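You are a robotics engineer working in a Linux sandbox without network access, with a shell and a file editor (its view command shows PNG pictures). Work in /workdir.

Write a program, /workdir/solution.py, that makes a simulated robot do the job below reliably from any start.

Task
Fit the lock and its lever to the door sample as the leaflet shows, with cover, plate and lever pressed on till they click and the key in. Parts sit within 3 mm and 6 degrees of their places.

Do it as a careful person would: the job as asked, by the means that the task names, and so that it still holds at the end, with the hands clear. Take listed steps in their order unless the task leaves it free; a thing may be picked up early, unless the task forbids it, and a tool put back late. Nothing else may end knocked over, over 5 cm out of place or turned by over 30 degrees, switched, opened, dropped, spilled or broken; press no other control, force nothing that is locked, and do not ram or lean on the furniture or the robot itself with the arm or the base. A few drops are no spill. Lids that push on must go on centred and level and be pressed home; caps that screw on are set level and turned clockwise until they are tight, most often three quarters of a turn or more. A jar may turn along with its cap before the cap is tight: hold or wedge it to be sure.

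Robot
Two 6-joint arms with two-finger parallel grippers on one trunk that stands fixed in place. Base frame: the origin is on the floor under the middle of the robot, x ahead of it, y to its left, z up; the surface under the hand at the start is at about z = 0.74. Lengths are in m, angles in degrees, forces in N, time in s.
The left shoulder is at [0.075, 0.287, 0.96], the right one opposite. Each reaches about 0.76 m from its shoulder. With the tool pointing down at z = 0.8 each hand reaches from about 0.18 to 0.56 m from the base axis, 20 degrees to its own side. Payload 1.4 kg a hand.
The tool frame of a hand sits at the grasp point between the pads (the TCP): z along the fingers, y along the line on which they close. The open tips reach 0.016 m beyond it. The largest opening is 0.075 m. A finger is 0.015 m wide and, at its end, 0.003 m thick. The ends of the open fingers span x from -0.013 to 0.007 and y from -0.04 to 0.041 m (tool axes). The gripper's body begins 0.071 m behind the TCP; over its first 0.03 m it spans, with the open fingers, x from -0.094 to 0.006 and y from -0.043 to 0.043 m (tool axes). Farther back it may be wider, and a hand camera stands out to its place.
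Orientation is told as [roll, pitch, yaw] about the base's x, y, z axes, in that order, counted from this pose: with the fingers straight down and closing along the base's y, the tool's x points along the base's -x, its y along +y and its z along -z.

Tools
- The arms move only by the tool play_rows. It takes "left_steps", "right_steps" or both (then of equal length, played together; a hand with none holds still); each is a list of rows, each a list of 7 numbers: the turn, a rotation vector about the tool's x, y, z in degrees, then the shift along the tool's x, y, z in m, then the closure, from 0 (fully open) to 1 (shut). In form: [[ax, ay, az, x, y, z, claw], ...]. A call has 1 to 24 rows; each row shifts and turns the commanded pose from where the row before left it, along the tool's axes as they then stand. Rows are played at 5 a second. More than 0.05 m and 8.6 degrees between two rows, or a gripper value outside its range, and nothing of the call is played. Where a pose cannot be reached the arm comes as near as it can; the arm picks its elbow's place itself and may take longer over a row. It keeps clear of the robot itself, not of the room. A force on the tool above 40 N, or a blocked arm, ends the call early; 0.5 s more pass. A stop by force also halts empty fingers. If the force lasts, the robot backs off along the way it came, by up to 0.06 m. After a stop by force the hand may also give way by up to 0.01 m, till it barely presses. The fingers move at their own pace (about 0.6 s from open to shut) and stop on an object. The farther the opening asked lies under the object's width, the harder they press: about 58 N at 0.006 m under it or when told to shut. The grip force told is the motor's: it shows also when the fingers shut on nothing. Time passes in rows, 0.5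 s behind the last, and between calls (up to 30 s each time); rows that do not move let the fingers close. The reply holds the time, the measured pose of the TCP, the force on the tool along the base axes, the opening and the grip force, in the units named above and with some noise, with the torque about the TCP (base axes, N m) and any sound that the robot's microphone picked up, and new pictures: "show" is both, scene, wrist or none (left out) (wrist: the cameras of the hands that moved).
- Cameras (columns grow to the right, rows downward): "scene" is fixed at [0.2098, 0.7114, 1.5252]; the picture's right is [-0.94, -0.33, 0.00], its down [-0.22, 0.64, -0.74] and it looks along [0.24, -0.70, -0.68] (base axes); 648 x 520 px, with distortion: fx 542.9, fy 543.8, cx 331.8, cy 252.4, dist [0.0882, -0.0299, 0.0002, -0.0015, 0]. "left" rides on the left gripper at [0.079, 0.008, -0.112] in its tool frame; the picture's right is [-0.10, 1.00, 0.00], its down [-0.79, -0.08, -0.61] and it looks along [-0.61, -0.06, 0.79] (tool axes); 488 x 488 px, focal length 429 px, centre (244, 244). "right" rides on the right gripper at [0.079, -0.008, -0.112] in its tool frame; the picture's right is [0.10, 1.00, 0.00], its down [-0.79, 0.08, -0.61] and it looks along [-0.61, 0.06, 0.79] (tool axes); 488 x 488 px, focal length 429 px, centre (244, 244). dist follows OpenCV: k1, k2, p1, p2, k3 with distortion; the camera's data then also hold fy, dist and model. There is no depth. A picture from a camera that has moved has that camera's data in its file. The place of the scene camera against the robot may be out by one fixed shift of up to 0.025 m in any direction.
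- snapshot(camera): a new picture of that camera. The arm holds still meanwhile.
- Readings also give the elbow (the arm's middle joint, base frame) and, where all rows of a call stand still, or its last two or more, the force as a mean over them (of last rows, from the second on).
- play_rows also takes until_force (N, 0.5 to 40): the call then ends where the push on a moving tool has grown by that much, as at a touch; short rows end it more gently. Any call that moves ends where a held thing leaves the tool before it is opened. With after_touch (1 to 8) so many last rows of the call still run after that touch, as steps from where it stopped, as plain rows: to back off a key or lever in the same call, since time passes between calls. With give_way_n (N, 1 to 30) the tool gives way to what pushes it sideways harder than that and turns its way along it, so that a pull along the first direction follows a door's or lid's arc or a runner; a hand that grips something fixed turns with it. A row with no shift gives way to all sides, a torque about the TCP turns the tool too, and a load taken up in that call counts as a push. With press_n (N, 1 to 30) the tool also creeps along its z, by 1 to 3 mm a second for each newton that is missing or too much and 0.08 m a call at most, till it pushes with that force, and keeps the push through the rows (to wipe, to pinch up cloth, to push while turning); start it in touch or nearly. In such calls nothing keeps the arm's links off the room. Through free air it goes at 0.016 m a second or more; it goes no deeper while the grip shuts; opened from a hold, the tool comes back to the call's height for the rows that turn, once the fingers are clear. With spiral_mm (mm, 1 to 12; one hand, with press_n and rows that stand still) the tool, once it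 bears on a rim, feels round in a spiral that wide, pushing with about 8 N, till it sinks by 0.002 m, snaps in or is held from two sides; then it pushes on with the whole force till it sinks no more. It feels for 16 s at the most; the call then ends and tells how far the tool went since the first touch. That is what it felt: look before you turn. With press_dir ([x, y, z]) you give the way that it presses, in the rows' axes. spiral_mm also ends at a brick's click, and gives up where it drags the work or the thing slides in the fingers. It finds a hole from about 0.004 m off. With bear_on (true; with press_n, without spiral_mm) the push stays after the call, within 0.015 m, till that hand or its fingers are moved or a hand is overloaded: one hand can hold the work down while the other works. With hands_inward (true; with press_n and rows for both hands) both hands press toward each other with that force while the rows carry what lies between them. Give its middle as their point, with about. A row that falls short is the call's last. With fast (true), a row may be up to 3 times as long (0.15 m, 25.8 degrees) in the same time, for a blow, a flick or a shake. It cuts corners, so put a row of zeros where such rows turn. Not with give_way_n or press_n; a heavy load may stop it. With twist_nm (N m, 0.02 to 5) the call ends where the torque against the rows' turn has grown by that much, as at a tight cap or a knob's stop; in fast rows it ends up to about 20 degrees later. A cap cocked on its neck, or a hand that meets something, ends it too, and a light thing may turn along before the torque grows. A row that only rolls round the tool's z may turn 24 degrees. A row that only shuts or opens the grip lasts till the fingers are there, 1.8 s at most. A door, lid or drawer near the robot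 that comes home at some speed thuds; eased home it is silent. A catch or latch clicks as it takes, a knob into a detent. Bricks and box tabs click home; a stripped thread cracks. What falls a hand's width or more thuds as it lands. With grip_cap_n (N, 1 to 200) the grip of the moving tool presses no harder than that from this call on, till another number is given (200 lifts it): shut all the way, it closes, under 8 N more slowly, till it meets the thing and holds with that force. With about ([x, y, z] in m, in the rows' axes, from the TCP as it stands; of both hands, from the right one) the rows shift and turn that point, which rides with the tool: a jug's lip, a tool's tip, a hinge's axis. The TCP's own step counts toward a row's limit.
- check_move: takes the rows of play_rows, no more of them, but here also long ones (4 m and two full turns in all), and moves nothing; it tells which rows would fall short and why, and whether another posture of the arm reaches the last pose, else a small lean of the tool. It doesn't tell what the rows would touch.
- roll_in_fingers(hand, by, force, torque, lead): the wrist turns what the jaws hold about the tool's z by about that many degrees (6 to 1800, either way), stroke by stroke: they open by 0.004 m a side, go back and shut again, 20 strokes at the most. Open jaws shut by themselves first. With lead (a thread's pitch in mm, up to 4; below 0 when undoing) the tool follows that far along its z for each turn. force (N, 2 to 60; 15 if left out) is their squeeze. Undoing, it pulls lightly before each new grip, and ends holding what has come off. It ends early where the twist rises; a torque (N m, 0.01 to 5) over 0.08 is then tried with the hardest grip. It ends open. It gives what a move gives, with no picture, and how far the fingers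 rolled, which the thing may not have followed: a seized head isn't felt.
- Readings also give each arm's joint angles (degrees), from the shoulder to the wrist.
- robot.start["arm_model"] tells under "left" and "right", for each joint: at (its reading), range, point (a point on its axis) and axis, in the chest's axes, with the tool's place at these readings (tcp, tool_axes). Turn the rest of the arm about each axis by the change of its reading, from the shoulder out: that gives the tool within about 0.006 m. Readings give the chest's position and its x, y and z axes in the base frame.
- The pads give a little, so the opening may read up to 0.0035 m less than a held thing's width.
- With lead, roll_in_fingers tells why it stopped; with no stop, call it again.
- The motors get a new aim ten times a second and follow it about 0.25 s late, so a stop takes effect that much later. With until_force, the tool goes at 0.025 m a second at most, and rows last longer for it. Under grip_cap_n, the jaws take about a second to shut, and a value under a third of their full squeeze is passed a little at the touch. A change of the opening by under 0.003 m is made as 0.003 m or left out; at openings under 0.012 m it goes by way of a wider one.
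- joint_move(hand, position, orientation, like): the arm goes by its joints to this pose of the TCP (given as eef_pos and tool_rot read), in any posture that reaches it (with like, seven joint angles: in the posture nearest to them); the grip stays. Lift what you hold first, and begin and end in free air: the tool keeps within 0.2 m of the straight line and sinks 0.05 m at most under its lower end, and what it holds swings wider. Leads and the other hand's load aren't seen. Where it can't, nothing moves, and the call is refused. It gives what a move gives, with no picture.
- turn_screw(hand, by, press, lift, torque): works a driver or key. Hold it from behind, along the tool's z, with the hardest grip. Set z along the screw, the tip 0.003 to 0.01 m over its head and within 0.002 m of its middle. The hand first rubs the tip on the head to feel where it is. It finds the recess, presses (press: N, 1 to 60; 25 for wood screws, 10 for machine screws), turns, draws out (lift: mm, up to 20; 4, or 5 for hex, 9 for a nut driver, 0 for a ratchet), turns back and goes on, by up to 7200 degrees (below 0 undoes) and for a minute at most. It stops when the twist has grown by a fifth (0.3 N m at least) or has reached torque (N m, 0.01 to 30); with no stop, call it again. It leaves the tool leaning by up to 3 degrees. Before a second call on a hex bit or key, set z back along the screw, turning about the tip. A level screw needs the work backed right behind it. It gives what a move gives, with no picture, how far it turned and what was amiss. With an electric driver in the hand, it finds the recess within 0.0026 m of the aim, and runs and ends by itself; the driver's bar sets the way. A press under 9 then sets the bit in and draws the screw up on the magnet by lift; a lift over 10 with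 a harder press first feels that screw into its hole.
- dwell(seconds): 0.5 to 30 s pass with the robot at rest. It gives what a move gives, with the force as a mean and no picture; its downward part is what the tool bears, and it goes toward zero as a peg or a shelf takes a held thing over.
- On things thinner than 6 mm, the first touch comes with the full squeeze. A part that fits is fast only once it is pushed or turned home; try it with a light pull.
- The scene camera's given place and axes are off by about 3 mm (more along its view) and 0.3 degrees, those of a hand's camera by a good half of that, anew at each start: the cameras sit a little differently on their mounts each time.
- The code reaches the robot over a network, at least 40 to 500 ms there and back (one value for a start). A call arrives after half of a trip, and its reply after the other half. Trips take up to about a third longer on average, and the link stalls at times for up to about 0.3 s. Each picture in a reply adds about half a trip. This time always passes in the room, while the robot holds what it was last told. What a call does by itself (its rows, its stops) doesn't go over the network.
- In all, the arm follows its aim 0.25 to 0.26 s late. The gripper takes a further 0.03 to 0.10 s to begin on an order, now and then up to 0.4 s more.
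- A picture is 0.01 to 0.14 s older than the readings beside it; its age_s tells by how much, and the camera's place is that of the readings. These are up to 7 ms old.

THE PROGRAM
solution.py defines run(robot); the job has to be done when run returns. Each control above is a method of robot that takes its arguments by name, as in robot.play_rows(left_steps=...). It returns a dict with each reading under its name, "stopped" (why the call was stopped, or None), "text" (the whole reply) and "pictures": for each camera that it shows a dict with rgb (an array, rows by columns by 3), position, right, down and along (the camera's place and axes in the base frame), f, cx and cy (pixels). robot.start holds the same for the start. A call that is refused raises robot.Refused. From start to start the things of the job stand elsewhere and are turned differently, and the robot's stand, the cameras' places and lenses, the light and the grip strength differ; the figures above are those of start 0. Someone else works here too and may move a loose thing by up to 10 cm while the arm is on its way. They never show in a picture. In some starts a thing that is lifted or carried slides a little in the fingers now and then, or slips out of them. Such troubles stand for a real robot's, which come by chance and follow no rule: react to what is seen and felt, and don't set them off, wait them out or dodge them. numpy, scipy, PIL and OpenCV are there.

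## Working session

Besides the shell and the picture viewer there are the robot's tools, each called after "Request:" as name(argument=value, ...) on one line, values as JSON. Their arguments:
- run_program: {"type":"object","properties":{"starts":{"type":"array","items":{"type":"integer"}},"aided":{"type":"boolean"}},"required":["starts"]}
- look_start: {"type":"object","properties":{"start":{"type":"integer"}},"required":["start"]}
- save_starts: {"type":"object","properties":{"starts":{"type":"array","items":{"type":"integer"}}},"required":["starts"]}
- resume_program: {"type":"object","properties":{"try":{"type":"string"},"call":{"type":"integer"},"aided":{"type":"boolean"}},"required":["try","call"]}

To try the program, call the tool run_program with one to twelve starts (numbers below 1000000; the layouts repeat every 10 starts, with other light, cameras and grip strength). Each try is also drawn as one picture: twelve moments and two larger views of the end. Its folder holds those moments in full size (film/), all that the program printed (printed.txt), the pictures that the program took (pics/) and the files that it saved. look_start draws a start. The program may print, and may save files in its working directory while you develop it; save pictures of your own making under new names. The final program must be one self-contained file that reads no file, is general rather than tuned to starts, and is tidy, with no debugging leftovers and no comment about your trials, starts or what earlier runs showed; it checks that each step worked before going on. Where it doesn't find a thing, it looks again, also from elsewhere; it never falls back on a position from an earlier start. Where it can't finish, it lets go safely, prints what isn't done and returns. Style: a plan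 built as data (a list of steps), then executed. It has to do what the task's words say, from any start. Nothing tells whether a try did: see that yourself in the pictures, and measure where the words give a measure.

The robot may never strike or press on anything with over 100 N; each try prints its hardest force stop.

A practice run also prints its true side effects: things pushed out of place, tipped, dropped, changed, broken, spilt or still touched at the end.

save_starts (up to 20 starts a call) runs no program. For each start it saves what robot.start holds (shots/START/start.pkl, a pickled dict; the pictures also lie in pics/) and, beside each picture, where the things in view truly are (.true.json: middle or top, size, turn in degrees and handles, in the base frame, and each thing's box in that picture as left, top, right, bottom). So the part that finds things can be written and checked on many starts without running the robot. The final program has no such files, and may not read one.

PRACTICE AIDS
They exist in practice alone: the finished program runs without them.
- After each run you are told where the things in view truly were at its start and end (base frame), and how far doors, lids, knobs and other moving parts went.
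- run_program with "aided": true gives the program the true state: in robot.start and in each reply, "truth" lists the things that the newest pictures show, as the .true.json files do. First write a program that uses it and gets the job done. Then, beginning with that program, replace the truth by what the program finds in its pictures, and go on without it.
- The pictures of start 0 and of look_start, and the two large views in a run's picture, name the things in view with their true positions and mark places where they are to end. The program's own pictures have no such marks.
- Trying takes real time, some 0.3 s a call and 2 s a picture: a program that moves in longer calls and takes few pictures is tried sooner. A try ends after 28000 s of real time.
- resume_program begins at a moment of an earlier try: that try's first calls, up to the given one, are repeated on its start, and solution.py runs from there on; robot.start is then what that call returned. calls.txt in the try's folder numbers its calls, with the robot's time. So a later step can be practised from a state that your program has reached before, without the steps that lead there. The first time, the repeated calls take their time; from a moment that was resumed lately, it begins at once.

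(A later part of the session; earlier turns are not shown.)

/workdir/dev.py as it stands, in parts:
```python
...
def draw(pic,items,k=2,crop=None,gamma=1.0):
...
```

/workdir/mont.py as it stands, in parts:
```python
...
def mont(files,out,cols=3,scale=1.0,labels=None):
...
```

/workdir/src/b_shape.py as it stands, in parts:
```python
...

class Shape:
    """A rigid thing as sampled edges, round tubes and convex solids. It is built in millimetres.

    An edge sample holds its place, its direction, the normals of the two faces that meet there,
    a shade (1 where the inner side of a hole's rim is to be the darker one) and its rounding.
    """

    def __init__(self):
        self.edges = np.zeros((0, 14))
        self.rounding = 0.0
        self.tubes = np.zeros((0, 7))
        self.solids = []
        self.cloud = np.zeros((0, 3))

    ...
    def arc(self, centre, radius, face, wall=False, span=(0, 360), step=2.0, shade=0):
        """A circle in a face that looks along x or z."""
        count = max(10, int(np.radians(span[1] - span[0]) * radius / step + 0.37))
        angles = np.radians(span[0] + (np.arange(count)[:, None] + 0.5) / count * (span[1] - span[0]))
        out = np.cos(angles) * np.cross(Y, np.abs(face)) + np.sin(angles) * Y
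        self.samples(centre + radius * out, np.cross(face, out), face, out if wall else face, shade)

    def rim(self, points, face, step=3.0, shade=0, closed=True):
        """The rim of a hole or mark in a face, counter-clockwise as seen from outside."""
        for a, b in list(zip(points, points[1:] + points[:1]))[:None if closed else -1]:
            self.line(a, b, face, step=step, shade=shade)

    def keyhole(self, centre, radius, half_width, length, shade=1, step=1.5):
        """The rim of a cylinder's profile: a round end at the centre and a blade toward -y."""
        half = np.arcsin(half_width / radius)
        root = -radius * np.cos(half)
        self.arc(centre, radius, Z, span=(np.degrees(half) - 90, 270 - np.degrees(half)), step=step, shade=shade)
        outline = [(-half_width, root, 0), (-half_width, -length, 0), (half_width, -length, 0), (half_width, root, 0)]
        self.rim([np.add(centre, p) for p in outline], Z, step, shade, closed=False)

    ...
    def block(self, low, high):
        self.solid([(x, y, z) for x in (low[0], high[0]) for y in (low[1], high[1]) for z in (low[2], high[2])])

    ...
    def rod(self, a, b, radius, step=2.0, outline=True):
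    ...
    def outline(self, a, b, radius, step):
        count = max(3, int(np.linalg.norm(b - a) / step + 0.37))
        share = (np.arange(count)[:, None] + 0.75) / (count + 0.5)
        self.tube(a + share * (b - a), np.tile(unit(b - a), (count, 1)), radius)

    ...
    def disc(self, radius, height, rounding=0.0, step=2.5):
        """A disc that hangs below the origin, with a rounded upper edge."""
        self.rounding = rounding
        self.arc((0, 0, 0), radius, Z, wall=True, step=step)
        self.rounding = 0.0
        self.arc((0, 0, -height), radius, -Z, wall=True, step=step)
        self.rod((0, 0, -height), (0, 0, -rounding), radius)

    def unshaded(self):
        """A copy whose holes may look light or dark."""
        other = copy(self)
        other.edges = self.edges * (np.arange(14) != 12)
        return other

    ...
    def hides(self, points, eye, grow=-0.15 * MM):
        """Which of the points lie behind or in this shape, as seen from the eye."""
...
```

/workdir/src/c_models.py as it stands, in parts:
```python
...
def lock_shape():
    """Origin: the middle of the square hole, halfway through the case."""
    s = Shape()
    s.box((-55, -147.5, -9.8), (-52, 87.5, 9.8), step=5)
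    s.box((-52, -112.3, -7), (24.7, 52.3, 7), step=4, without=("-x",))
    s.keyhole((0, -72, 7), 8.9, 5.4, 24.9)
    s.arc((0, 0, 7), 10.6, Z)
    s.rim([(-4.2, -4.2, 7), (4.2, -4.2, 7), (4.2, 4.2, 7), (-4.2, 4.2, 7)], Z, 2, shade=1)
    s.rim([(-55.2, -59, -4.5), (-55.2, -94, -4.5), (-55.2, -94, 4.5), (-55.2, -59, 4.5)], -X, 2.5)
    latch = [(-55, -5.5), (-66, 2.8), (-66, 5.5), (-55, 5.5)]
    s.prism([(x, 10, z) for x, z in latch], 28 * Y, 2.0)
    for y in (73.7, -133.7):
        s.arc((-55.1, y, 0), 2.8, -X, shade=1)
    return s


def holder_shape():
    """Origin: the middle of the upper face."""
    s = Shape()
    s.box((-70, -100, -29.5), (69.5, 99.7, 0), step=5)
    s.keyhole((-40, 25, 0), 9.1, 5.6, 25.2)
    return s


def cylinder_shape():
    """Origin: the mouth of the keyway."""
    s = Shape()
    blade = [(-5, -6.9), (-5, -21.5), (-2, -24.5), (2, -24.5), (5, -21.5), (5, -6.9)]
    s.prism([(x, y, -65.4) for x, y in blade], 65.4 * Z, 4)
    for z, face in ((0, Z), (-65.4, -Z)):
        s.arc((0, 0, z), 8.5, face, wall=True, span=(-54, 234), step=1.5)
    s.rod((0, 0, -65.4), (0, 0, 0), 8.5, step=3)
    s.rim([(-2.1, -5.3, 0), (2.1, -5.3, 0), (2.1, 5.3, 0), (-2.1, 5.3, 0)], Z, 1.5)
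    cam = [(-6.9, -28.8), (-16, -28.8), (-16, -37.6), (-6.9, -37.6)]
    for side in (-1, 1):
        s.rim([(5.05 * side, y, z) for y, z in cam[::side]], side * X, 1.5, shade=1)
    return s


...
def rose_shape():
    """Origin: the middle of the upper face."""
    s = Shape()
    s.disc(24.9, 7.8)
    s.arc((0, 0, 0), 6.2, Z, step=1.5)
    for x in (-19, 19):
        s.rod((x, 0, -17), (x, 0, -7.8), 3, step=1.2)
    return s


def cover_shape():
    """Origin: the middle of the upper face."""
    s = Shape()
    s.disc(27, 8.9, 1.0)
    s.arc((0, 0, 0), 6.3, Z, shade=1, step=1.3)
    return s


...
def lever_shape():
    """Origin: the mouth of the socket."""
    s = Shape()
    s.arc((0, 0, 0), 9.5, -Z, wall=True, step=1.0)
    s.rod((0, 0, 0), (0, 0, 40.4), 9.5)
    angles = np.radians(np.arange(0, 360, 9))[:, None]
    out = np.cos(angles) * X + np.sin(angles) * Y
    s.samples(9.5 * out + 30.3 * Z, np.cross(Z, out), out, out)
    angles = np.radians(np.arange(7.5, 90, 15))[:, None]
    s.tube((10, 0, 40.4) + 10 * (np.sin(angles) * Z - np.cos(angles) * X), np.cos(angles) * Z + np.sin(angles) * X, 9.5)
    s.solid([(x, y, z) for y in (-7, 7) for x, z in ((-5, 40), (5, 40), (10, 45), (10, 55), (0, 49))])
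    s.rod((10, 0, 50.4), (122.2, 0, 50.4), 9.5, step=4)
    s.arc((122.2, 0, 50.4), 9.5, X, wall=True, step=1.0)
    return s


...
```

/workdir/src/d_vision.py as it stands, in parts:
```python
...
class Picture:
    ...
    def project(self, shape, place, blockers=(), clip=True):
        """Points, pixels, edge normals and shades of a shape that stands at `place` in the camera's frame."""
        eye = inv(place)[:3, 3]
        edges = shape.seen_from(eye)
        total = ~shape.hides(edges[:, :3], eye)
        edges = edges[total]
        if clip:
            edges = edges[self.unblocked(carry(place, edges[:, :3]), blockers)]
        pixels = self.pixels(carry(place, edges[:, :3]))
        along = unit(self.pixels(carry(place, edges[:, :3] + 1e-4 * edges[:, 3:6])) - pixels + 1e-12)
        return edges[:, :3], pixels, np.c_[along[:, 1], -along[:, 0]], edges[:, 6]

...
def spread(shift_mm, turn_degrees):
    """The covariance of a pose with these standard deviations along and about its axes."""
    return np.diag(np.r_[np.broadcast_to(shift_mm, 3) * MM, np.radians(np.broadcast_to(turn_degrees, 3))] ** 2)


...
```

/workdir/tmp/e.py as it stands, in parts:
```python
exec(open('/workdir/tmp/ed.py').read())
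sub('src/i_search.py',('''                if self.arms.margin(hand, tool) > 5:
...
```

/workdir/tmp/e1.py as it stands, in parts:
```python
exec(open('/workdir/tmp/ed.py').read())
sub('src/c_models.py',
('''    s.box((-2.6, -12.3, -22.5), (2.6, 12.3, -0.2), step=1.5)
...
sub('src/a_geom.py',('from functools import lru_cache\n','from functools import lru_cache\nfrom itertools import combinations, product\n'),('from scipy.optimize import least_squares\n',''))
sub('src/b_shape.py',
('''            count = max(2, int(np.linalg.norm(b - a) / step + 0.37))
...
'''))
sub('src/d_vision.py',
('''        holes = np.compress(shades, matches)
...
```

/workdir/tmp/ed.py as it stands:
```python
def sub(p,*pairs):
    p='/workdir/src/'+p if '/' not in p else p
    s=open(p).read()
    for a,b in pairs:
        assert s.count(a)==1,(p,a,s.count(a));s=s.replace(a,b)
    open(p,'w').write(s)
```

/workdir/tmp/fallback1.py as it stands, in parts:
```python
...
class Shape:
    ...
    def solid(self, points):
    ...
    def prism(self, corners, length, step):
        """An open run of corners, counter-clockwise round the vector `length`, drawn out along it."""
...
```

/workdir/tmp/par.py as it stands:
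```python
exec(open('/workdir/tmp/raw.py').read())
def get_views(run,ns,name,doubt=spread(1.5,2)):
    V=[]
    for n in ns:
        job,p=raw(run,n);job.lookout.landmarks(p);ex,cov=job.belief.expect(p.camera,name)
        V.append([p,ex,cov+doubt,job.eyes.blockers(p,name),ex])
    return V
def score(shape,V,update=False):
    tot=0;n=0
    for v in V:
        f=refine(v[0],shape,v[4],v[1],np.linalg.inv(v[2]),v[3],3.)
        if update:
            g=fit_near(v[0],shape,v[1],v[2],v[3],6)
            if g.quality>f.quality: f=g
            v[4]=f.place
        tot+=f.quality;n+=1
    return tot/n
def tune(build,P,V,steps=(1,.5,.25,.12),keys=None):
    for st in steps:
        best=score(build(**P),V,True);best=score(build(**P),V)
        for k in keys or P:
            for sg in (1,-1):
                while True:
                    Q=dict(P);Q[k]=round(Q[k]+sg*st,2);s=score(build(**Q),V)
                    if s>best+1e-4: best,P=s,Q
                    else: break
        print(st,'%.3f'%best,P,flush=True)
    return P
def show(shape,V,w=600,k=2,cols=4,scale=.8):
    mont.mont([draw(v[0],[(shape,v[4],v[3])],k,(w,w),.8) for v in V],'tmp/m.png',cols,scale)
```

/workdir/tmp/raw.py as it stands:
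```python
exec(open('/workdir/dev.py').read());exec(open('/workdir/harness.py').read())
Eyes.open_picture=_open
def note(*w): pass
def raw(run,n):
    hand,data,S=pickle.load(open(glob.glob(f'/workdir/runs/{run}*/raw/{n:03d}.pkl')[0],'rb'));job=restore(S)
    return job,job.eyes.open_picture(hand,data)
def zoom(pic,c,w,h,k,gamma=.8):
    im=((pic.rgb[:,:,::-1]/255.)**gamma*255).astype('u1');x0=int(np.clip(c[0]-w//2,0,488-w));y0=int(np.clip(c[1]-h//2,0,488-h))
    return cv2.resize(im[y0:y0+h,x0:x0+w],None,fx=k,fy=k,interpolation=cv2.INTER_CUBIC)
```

View /workdir/tmp/m.png

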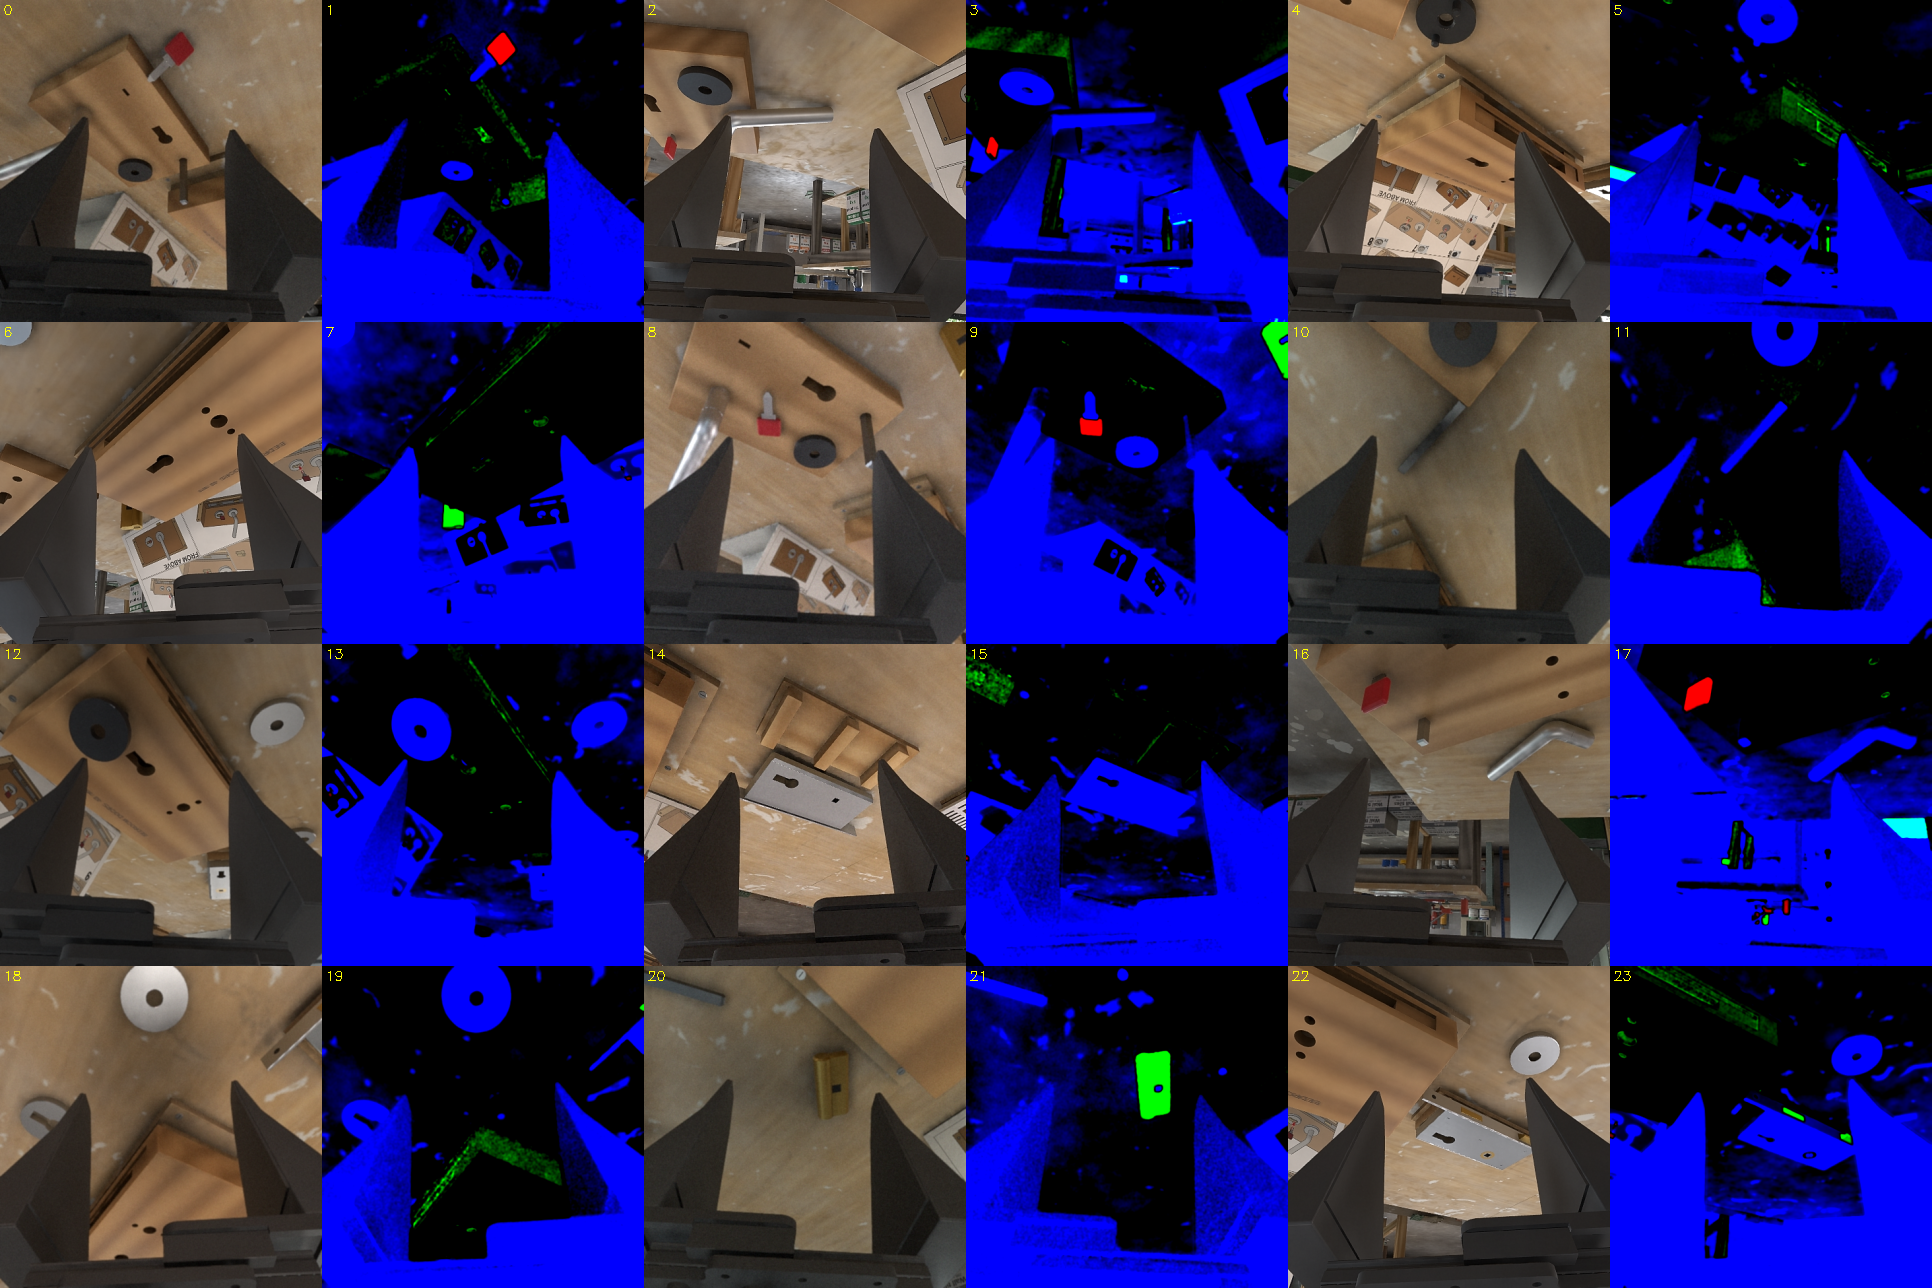

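```bash
cd /workdir && python - <<'E'
exec(open('tmp/ed.py').read())
sub('src/b_shape.py',
('''        self.rounding = 0.0
        self.tubes''','''        self.rounding, self.hollow = 0.0, False
        self.tubes'''),
('''    def keyhole(self, centre, radius, half_width, length, shade=1, step=1.5):''','''    def square(self, centre, half, face=Z):
        """The rim of a square hole in a face that looks along z."""
        corners = [np.add(centre, (half * x, half * y, 0)) for x, y in ((-1, -1), (1, -1), (1, 1), (-1, 1))]
        self.rim(corners[::int(face[2])], face, 2, shade=1)

    def keyhole(self, centre, radius, half_width, length, face=Z):'''),
('''        self.arc(centre, radius, Z, span=(np.degrees(half) - 90, 270 - np.degrees(half)), step=step, shade=shade)
''','''        self.arc(centre, radius, face, span=(np.degrees(half) - 90, 270 - np.degrees(half)), step=1.5, shade=1)
'''),
('''        self.rim([np.add(centre, p) for p in outline], Z, step, shade, closed=False)''','''        self.rim([np.add(centre, p) for p in outline[::int(face[2])]], face, 1.5, shade=1, closed=False)'''),
('''    def unshaded(self):''','''    def cup(self, radius, height, wall):
        """A disc that is open below."""
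        self.disc(radius, height, 1.0)
        self.arc((0, 0, -height), radius - wall, -Z, step=2.5)
        self.hollow = True

    def core(self, count):
        """So many points a little way in from the shape's outlines."""
        places, _, first, second = self.edges[:, :12].reshape(-1, 4, 3).transpose(1, 0, 2)
        points = np.vstack([(places - 0.002 * (first + second))[(first * second).sum(1) < 0.9], self.tubes[:, :3]])
        return spaced(points, count)

    def unshaded(self):'''),
('''class Shape:''','''def spaced(points, count):
    """So many of the points, chosen far from each other."""
    chosen, room = [], np.linalg.norm(points - points.mean(0), axis=1) + 1
    for _ in range(count):
        chosen.append(points[room.argmax()])
        room = np.minimum(room, np.linalg.norm(points - chosen[-1], axis=1))
    return np.array(chosen)


class Shape:'''))
sub('src/d_vision.py',('''        total = ~shape.hides(edges[:, :3], eye)
        edges = edges[total]
''','''        if not shape.hollow:
            edges = edges[~shape.hides(edges[:, :3], eye)]
'''))
sub('src/c_models.py',
('''    s.keyhole((0, -72, 7), 8.9, 5.4, 24.9)
    s.arc((0, 0, 7), 10.6, Z)
    s.rim([(-4.2, -4.2, 7), (4.2, -4.2, 7), (4.2, 4.2, 7), (-4.2, 4.2, 7)], Z, 2, shade=1)
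''','''    for face in (Z, -Z):
        s.keyhole(7 * face - 72 * Y, 8.9, 5.4, 24.9, face)
        s.square(7 * face, 4.2, face)
    s.arc((0, 0, 7), 10.6, Z)
'''),
('''    s.keyhole((-40, 25, 0), 9.1, 5.6, 25.2)
''','''    s.keyhole((-40, 25, 0), 9.1, 5.6, 25.2)
    s.block((16, -63.7, 0), (23.4, -56.3, 27))
'''),
('''    s.rod((0, 0, -65.4), (0, 0, 0), 8.5, step=3)
''','''    s.rod((0, 0, -65.4), (0, 0, 0), 8.5, step=3)
    s.arc((0, 0, -68), 7, -Z, wall=True, span=(-60, 240), step=1.5)
    s.rim([(3.5, -6, -68), (3.5, -23, -68), (-3.5, -23, -68), (-3.5, -6, -68)], -Z, 2, closed=False)
    s.block((-3.5, -22.5, -68), (3.5, 6, -65.4))
'''),
('''    s.arc((0, 0, 0), 6.2, Z, step=1.5)
    for x in (-19, 19):
        s.rod((x, 0, -17), (x, 0, -7.8), 3, step=1.2)
''','''    s.arc((0, 0, 0), 6.2, Z, step=1.5)
    s.arc((0, 0, -7.8), 6.2, -Z, step=1.5)
    for x in (-19, 19):
        s.rod((x, 0, -17), (x, 0, -7.8), 3, step=1.2)
        s.arc((x, 0, -17), 3, -Z, wall=True)
'''),
('''    s.disc(27, 8.9, 1.0)
    s.arc((0, 0, 0), 6.3, Z, shade=1, step=1.3)
''','''    s.cup(27, 8.9, 1.7)
    for z, face in ((0, Z), (-1.2, -Z)):
        s.arc((0, 0, z), 6.3, face, shade=1, step=1.3)
'''),
('''    s.disc(27, 8.9, 1.0)
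    s.keyhole((0, 8.1, 0), 9, 5.5, 25.2)
''','''    s.cup(27, 8.9, 1.7)
    for z, face in ((0, Z), (-1.2, -Z)):
        s.keyhole((0, 8.1, z), 9, 5.5, 25.2, face)
'''),
('''    s.rod((0, 0, 0), (0, 0, 40.4), 9.5)
''','''    s.square((0, 0, 0), 4.2, -Z)
    s.rod((0, 0, 0), (0, 0, 40.4), 9.5)
'''))
E
cat > tmp/q.py <<'E'
exec(open('/workdir/tmp/par.py').read())
ims=[]
for run,ns,name in [('040_start60',(24,25,26),'cover'),('040_start60',(46,47,48),'cylinder'),('040_start61',(13,14,15),'lever'),('040_start62',(30,31,32),'rose')]:
    V=get_views(run,ns,name,spread(3,3));sh=globals()[name+'_shape']().unshaded();print(name,score(sh,V,True))
    ims+=[draw(v[0],[(sh,v[4],v[3])],3,(480,480),.7) for v in V]
mont.mont(ims,'tmp/m.png',4,1)
E
python tmp/q.py
```

```text
cover 0.5707158379160059
cylinder 0.5587945324647188
lever 0.7706212568552289
rose 0.5395662122388656
```

View /workdir/tmp/m.png

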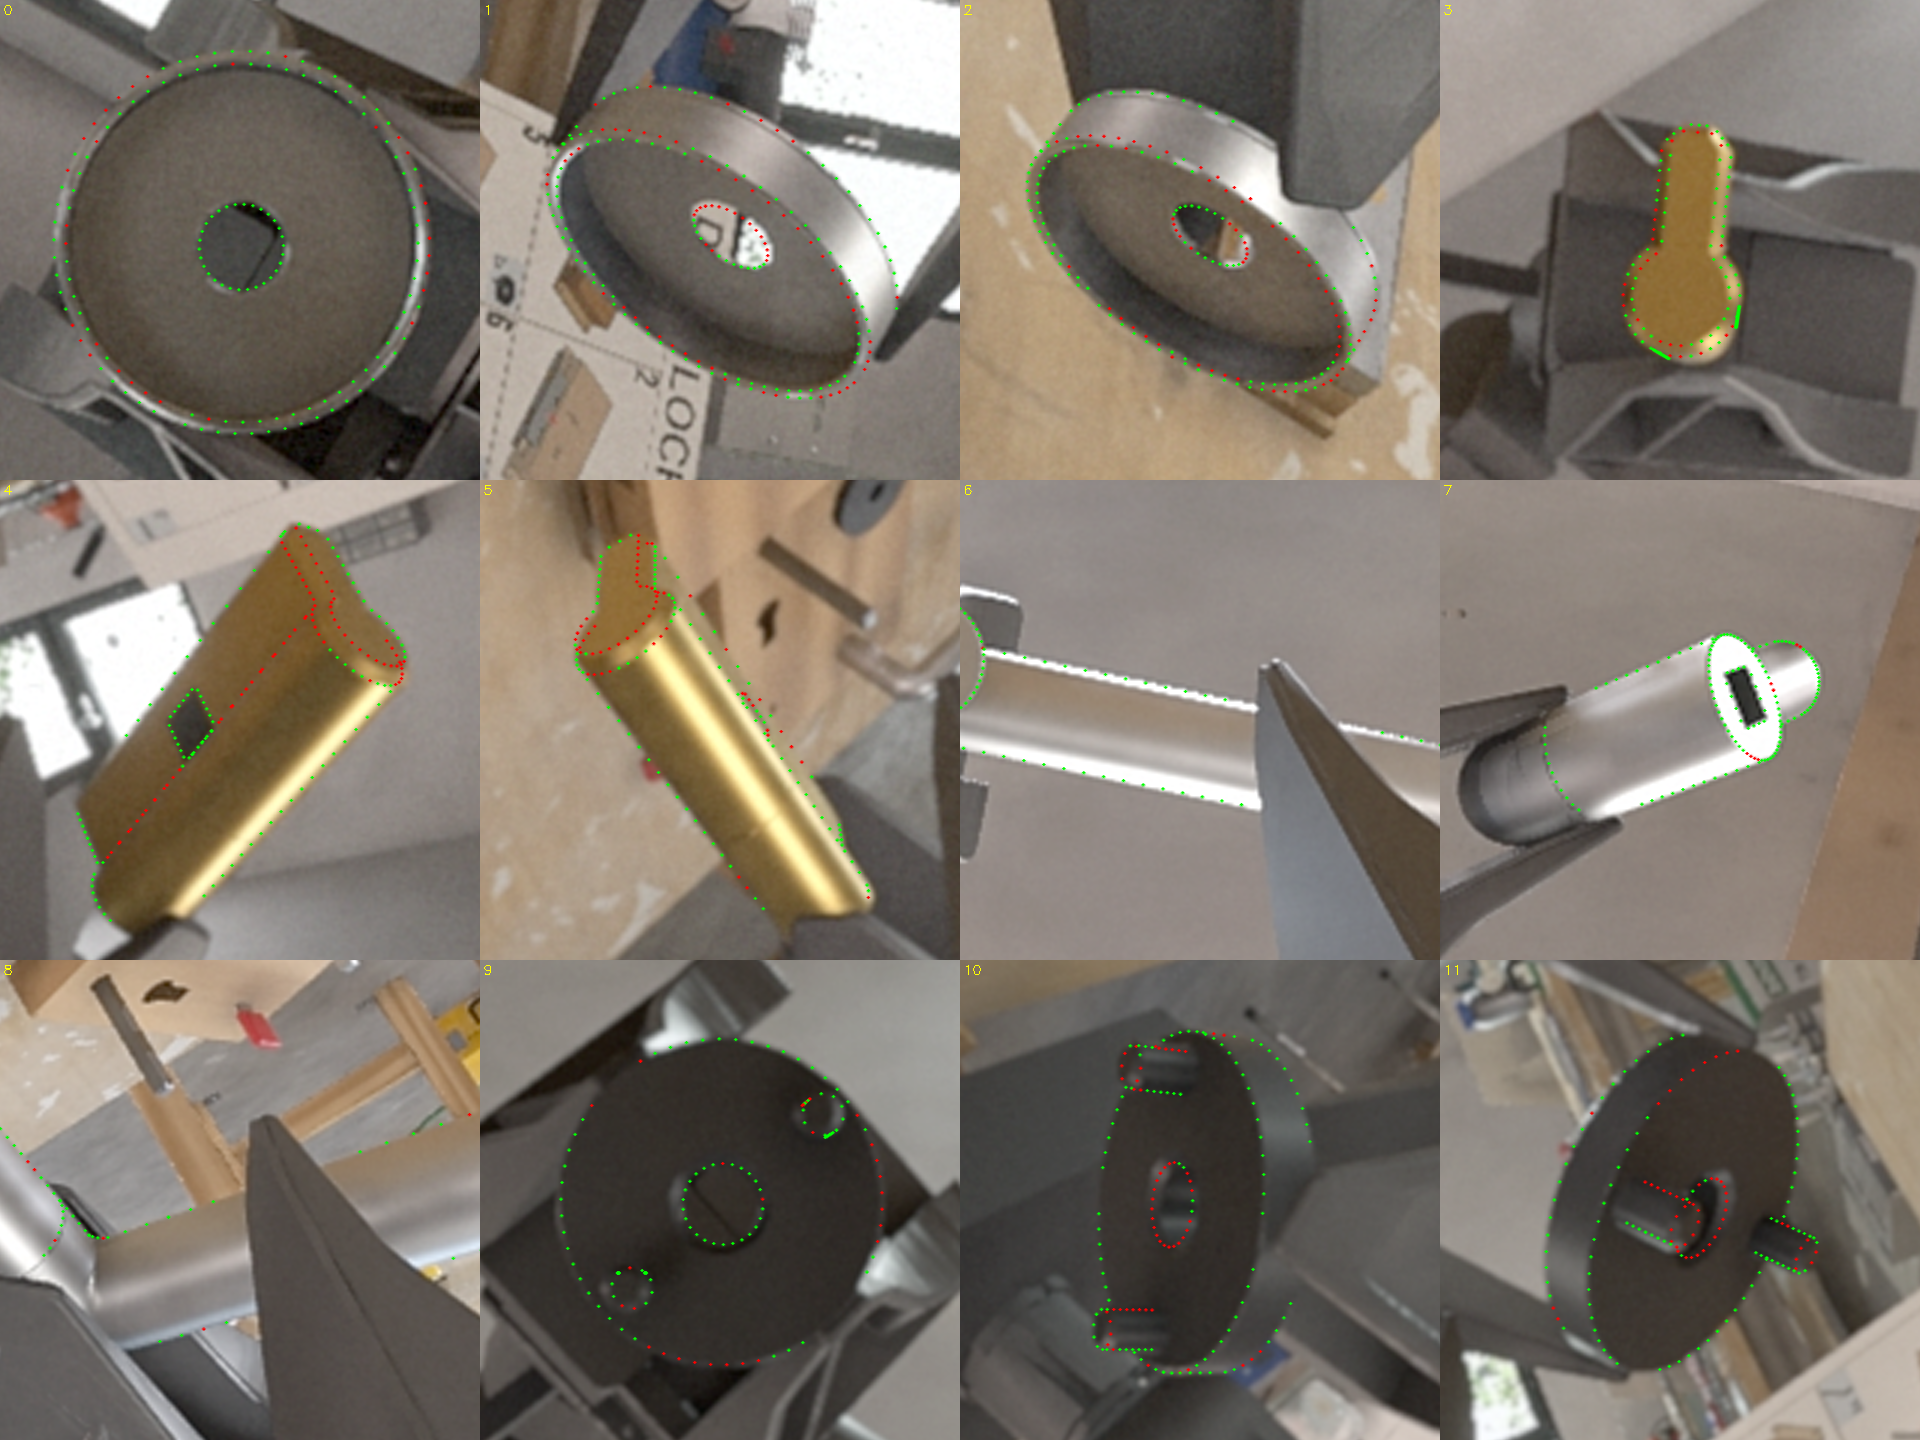

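```bash
cd /workdir && python - <<'E'
exec(open('tmp/ed.py').read())
sub('src/c_models.py',
('''    s.arc((0, 0, -68), 7, -Z, wall=True, span=(-60, 240), step=1.5)
    s.rim([(3.5, -6, -68), (3.5, -23, -68), (-3.5, -23, -68), (-3.5, -6, -68)], -Z, 2, closed=False)
    s.block((-3.5, -22.5, -68), (3.5, 6, -65.4))
''',''),
('''    s.arc((0, 0, -7.8), 6.2, -Z, step=1.5)
''','''    s.arc((0, 0, -7.8), 7.3, -Z, step=2.5)
'''),('''        s.arc((x, 0, -17), 3, -Z, wall=True)
''',''))
E
cat > tmp/q.py <<'E'
exec(open('/workdir/tmp/par.py').read())
def cyl(L,r,c0,c1):
    s = Shape()
    blade = [(-5, -6.9), (-5, -21.5), (-2, -24.5), (2, -24.5), (5, -21.5), (5, -6.9)]
    s.prism([(x, y, -L) for x, y in blade], L * Z, 4)
    for z, face in ((0, Z), (-L, -Z)):
        s.arc((0, 0, z), 8.5, face, wall=True, span=(-54, 234), step=1.5)
    s.edges[s.edges[:,2]<-L*MM+1e-6,13]=r*MM
    s.solids=[];s.rod((0, 0, -L+r), (0, 0, 0), 8.5, step=3);s.solid([(x,y,z) for x,y in blade for z in (0,-L+r)])
    s.rim([(-2.1, -5.3, 0), (2.1, -5.3, 0), (2.1, 5.3, 0), (-2.1, 5.3, 0)], Z, 1.5)
    cam = [(-6.9, -c0), (-16, -c0), (-16, -c1), (-6.9, -c1)]
    for side in (-1, 1):
        s.rim([(5.05 * side, y, z) for y, z in cam[::side]], side * X, 1.5, shade=1)
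    return s
V=get_views('040_start60',(47,48),'cylinder',spread(3,3))
import re
for d in sorted(glob.glob('runs/042_start7[3-9]')):
    ns=[int(m[1]) for m in re.finditer(r'pic (\d+) \w cylinder 0.[5-9]\d/[23]\d\d',open(d+'/log.txt').read())]
    V+=get_views(d[5:],ns[:2],'cylinder',spread(.5,.5))
print(len(V))
for L,r in [(65.4,0),(66.5,0),(67,1),(68,1.5),(68,2.3),(68,3),(67.5,2),(67,2)]:
    s=cyl(L,r,28.8,37.6);print(L,r,'%.3f %.3f'%(score(s,V[:2],True),score(s,V[2:],True)))
E
python tmp/q.py
```

```text
Traceback (most recent call last):
  File "/workdir/tmp/q.py", line 19, in <module>
    V+=get_views(d[5:],ns[:2],'cylinder',spread(.5,.5))
       ~~~~~~~~~^^^^^^^^^^^^^^^^^^^^^^^^^^^^^^^^^^^^^^^
  File "<string>", line 5, in get_views
  File "/workdir/src/e_belief.py", line 179, in expect
    place, slopes = self.between(frame, name)
                    ~~~~~~~~~~~~^^^^^^^^^^^^^
  File "/workdir/src/e_belief.py", line 175, in between
    place = inv(self.place(frame)) @ self.place(name)
                                     ~~~~~~~~~~^^^^^^
  File "/workdir/src/e_belief.py", line 162, in place
    return np.eye(4) if name == "room" else self.place(self.parent[name]) @ self.local[name]
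                                                       ~~~~~~~~~~~^^^^^^
KeyError: 'cylinder'
```

```bash
cd /workdir && sed -i "s|0.\[5-9\]\\\\d/\[23\]\\\\d\\\\d'|0.[5-9]\\\\d/[23]\\\\d\\\\d\\\\S* s\\\\d'|" tmp/q.py && grep -n "ns=" tmp/q.py && python tmp/q.py
```

```text
18:    ns=[int(m[1]) for m in re.finditer(r'pic (\d+) \w cylinder 0.[5-9]\d/[23]\d\d\S* s\d',open(d+'/log.txt').read())]
5
65.4 0 0.518 0.635
66.5 0 0.562 0.647
67 1 0.542 0.644
68 1.5 0.571 0.648
68 2.3 0.577 0.646
68 3 0.540 0.638
67.5 2 0.556 0.642
67 2 0.544 0.634
```

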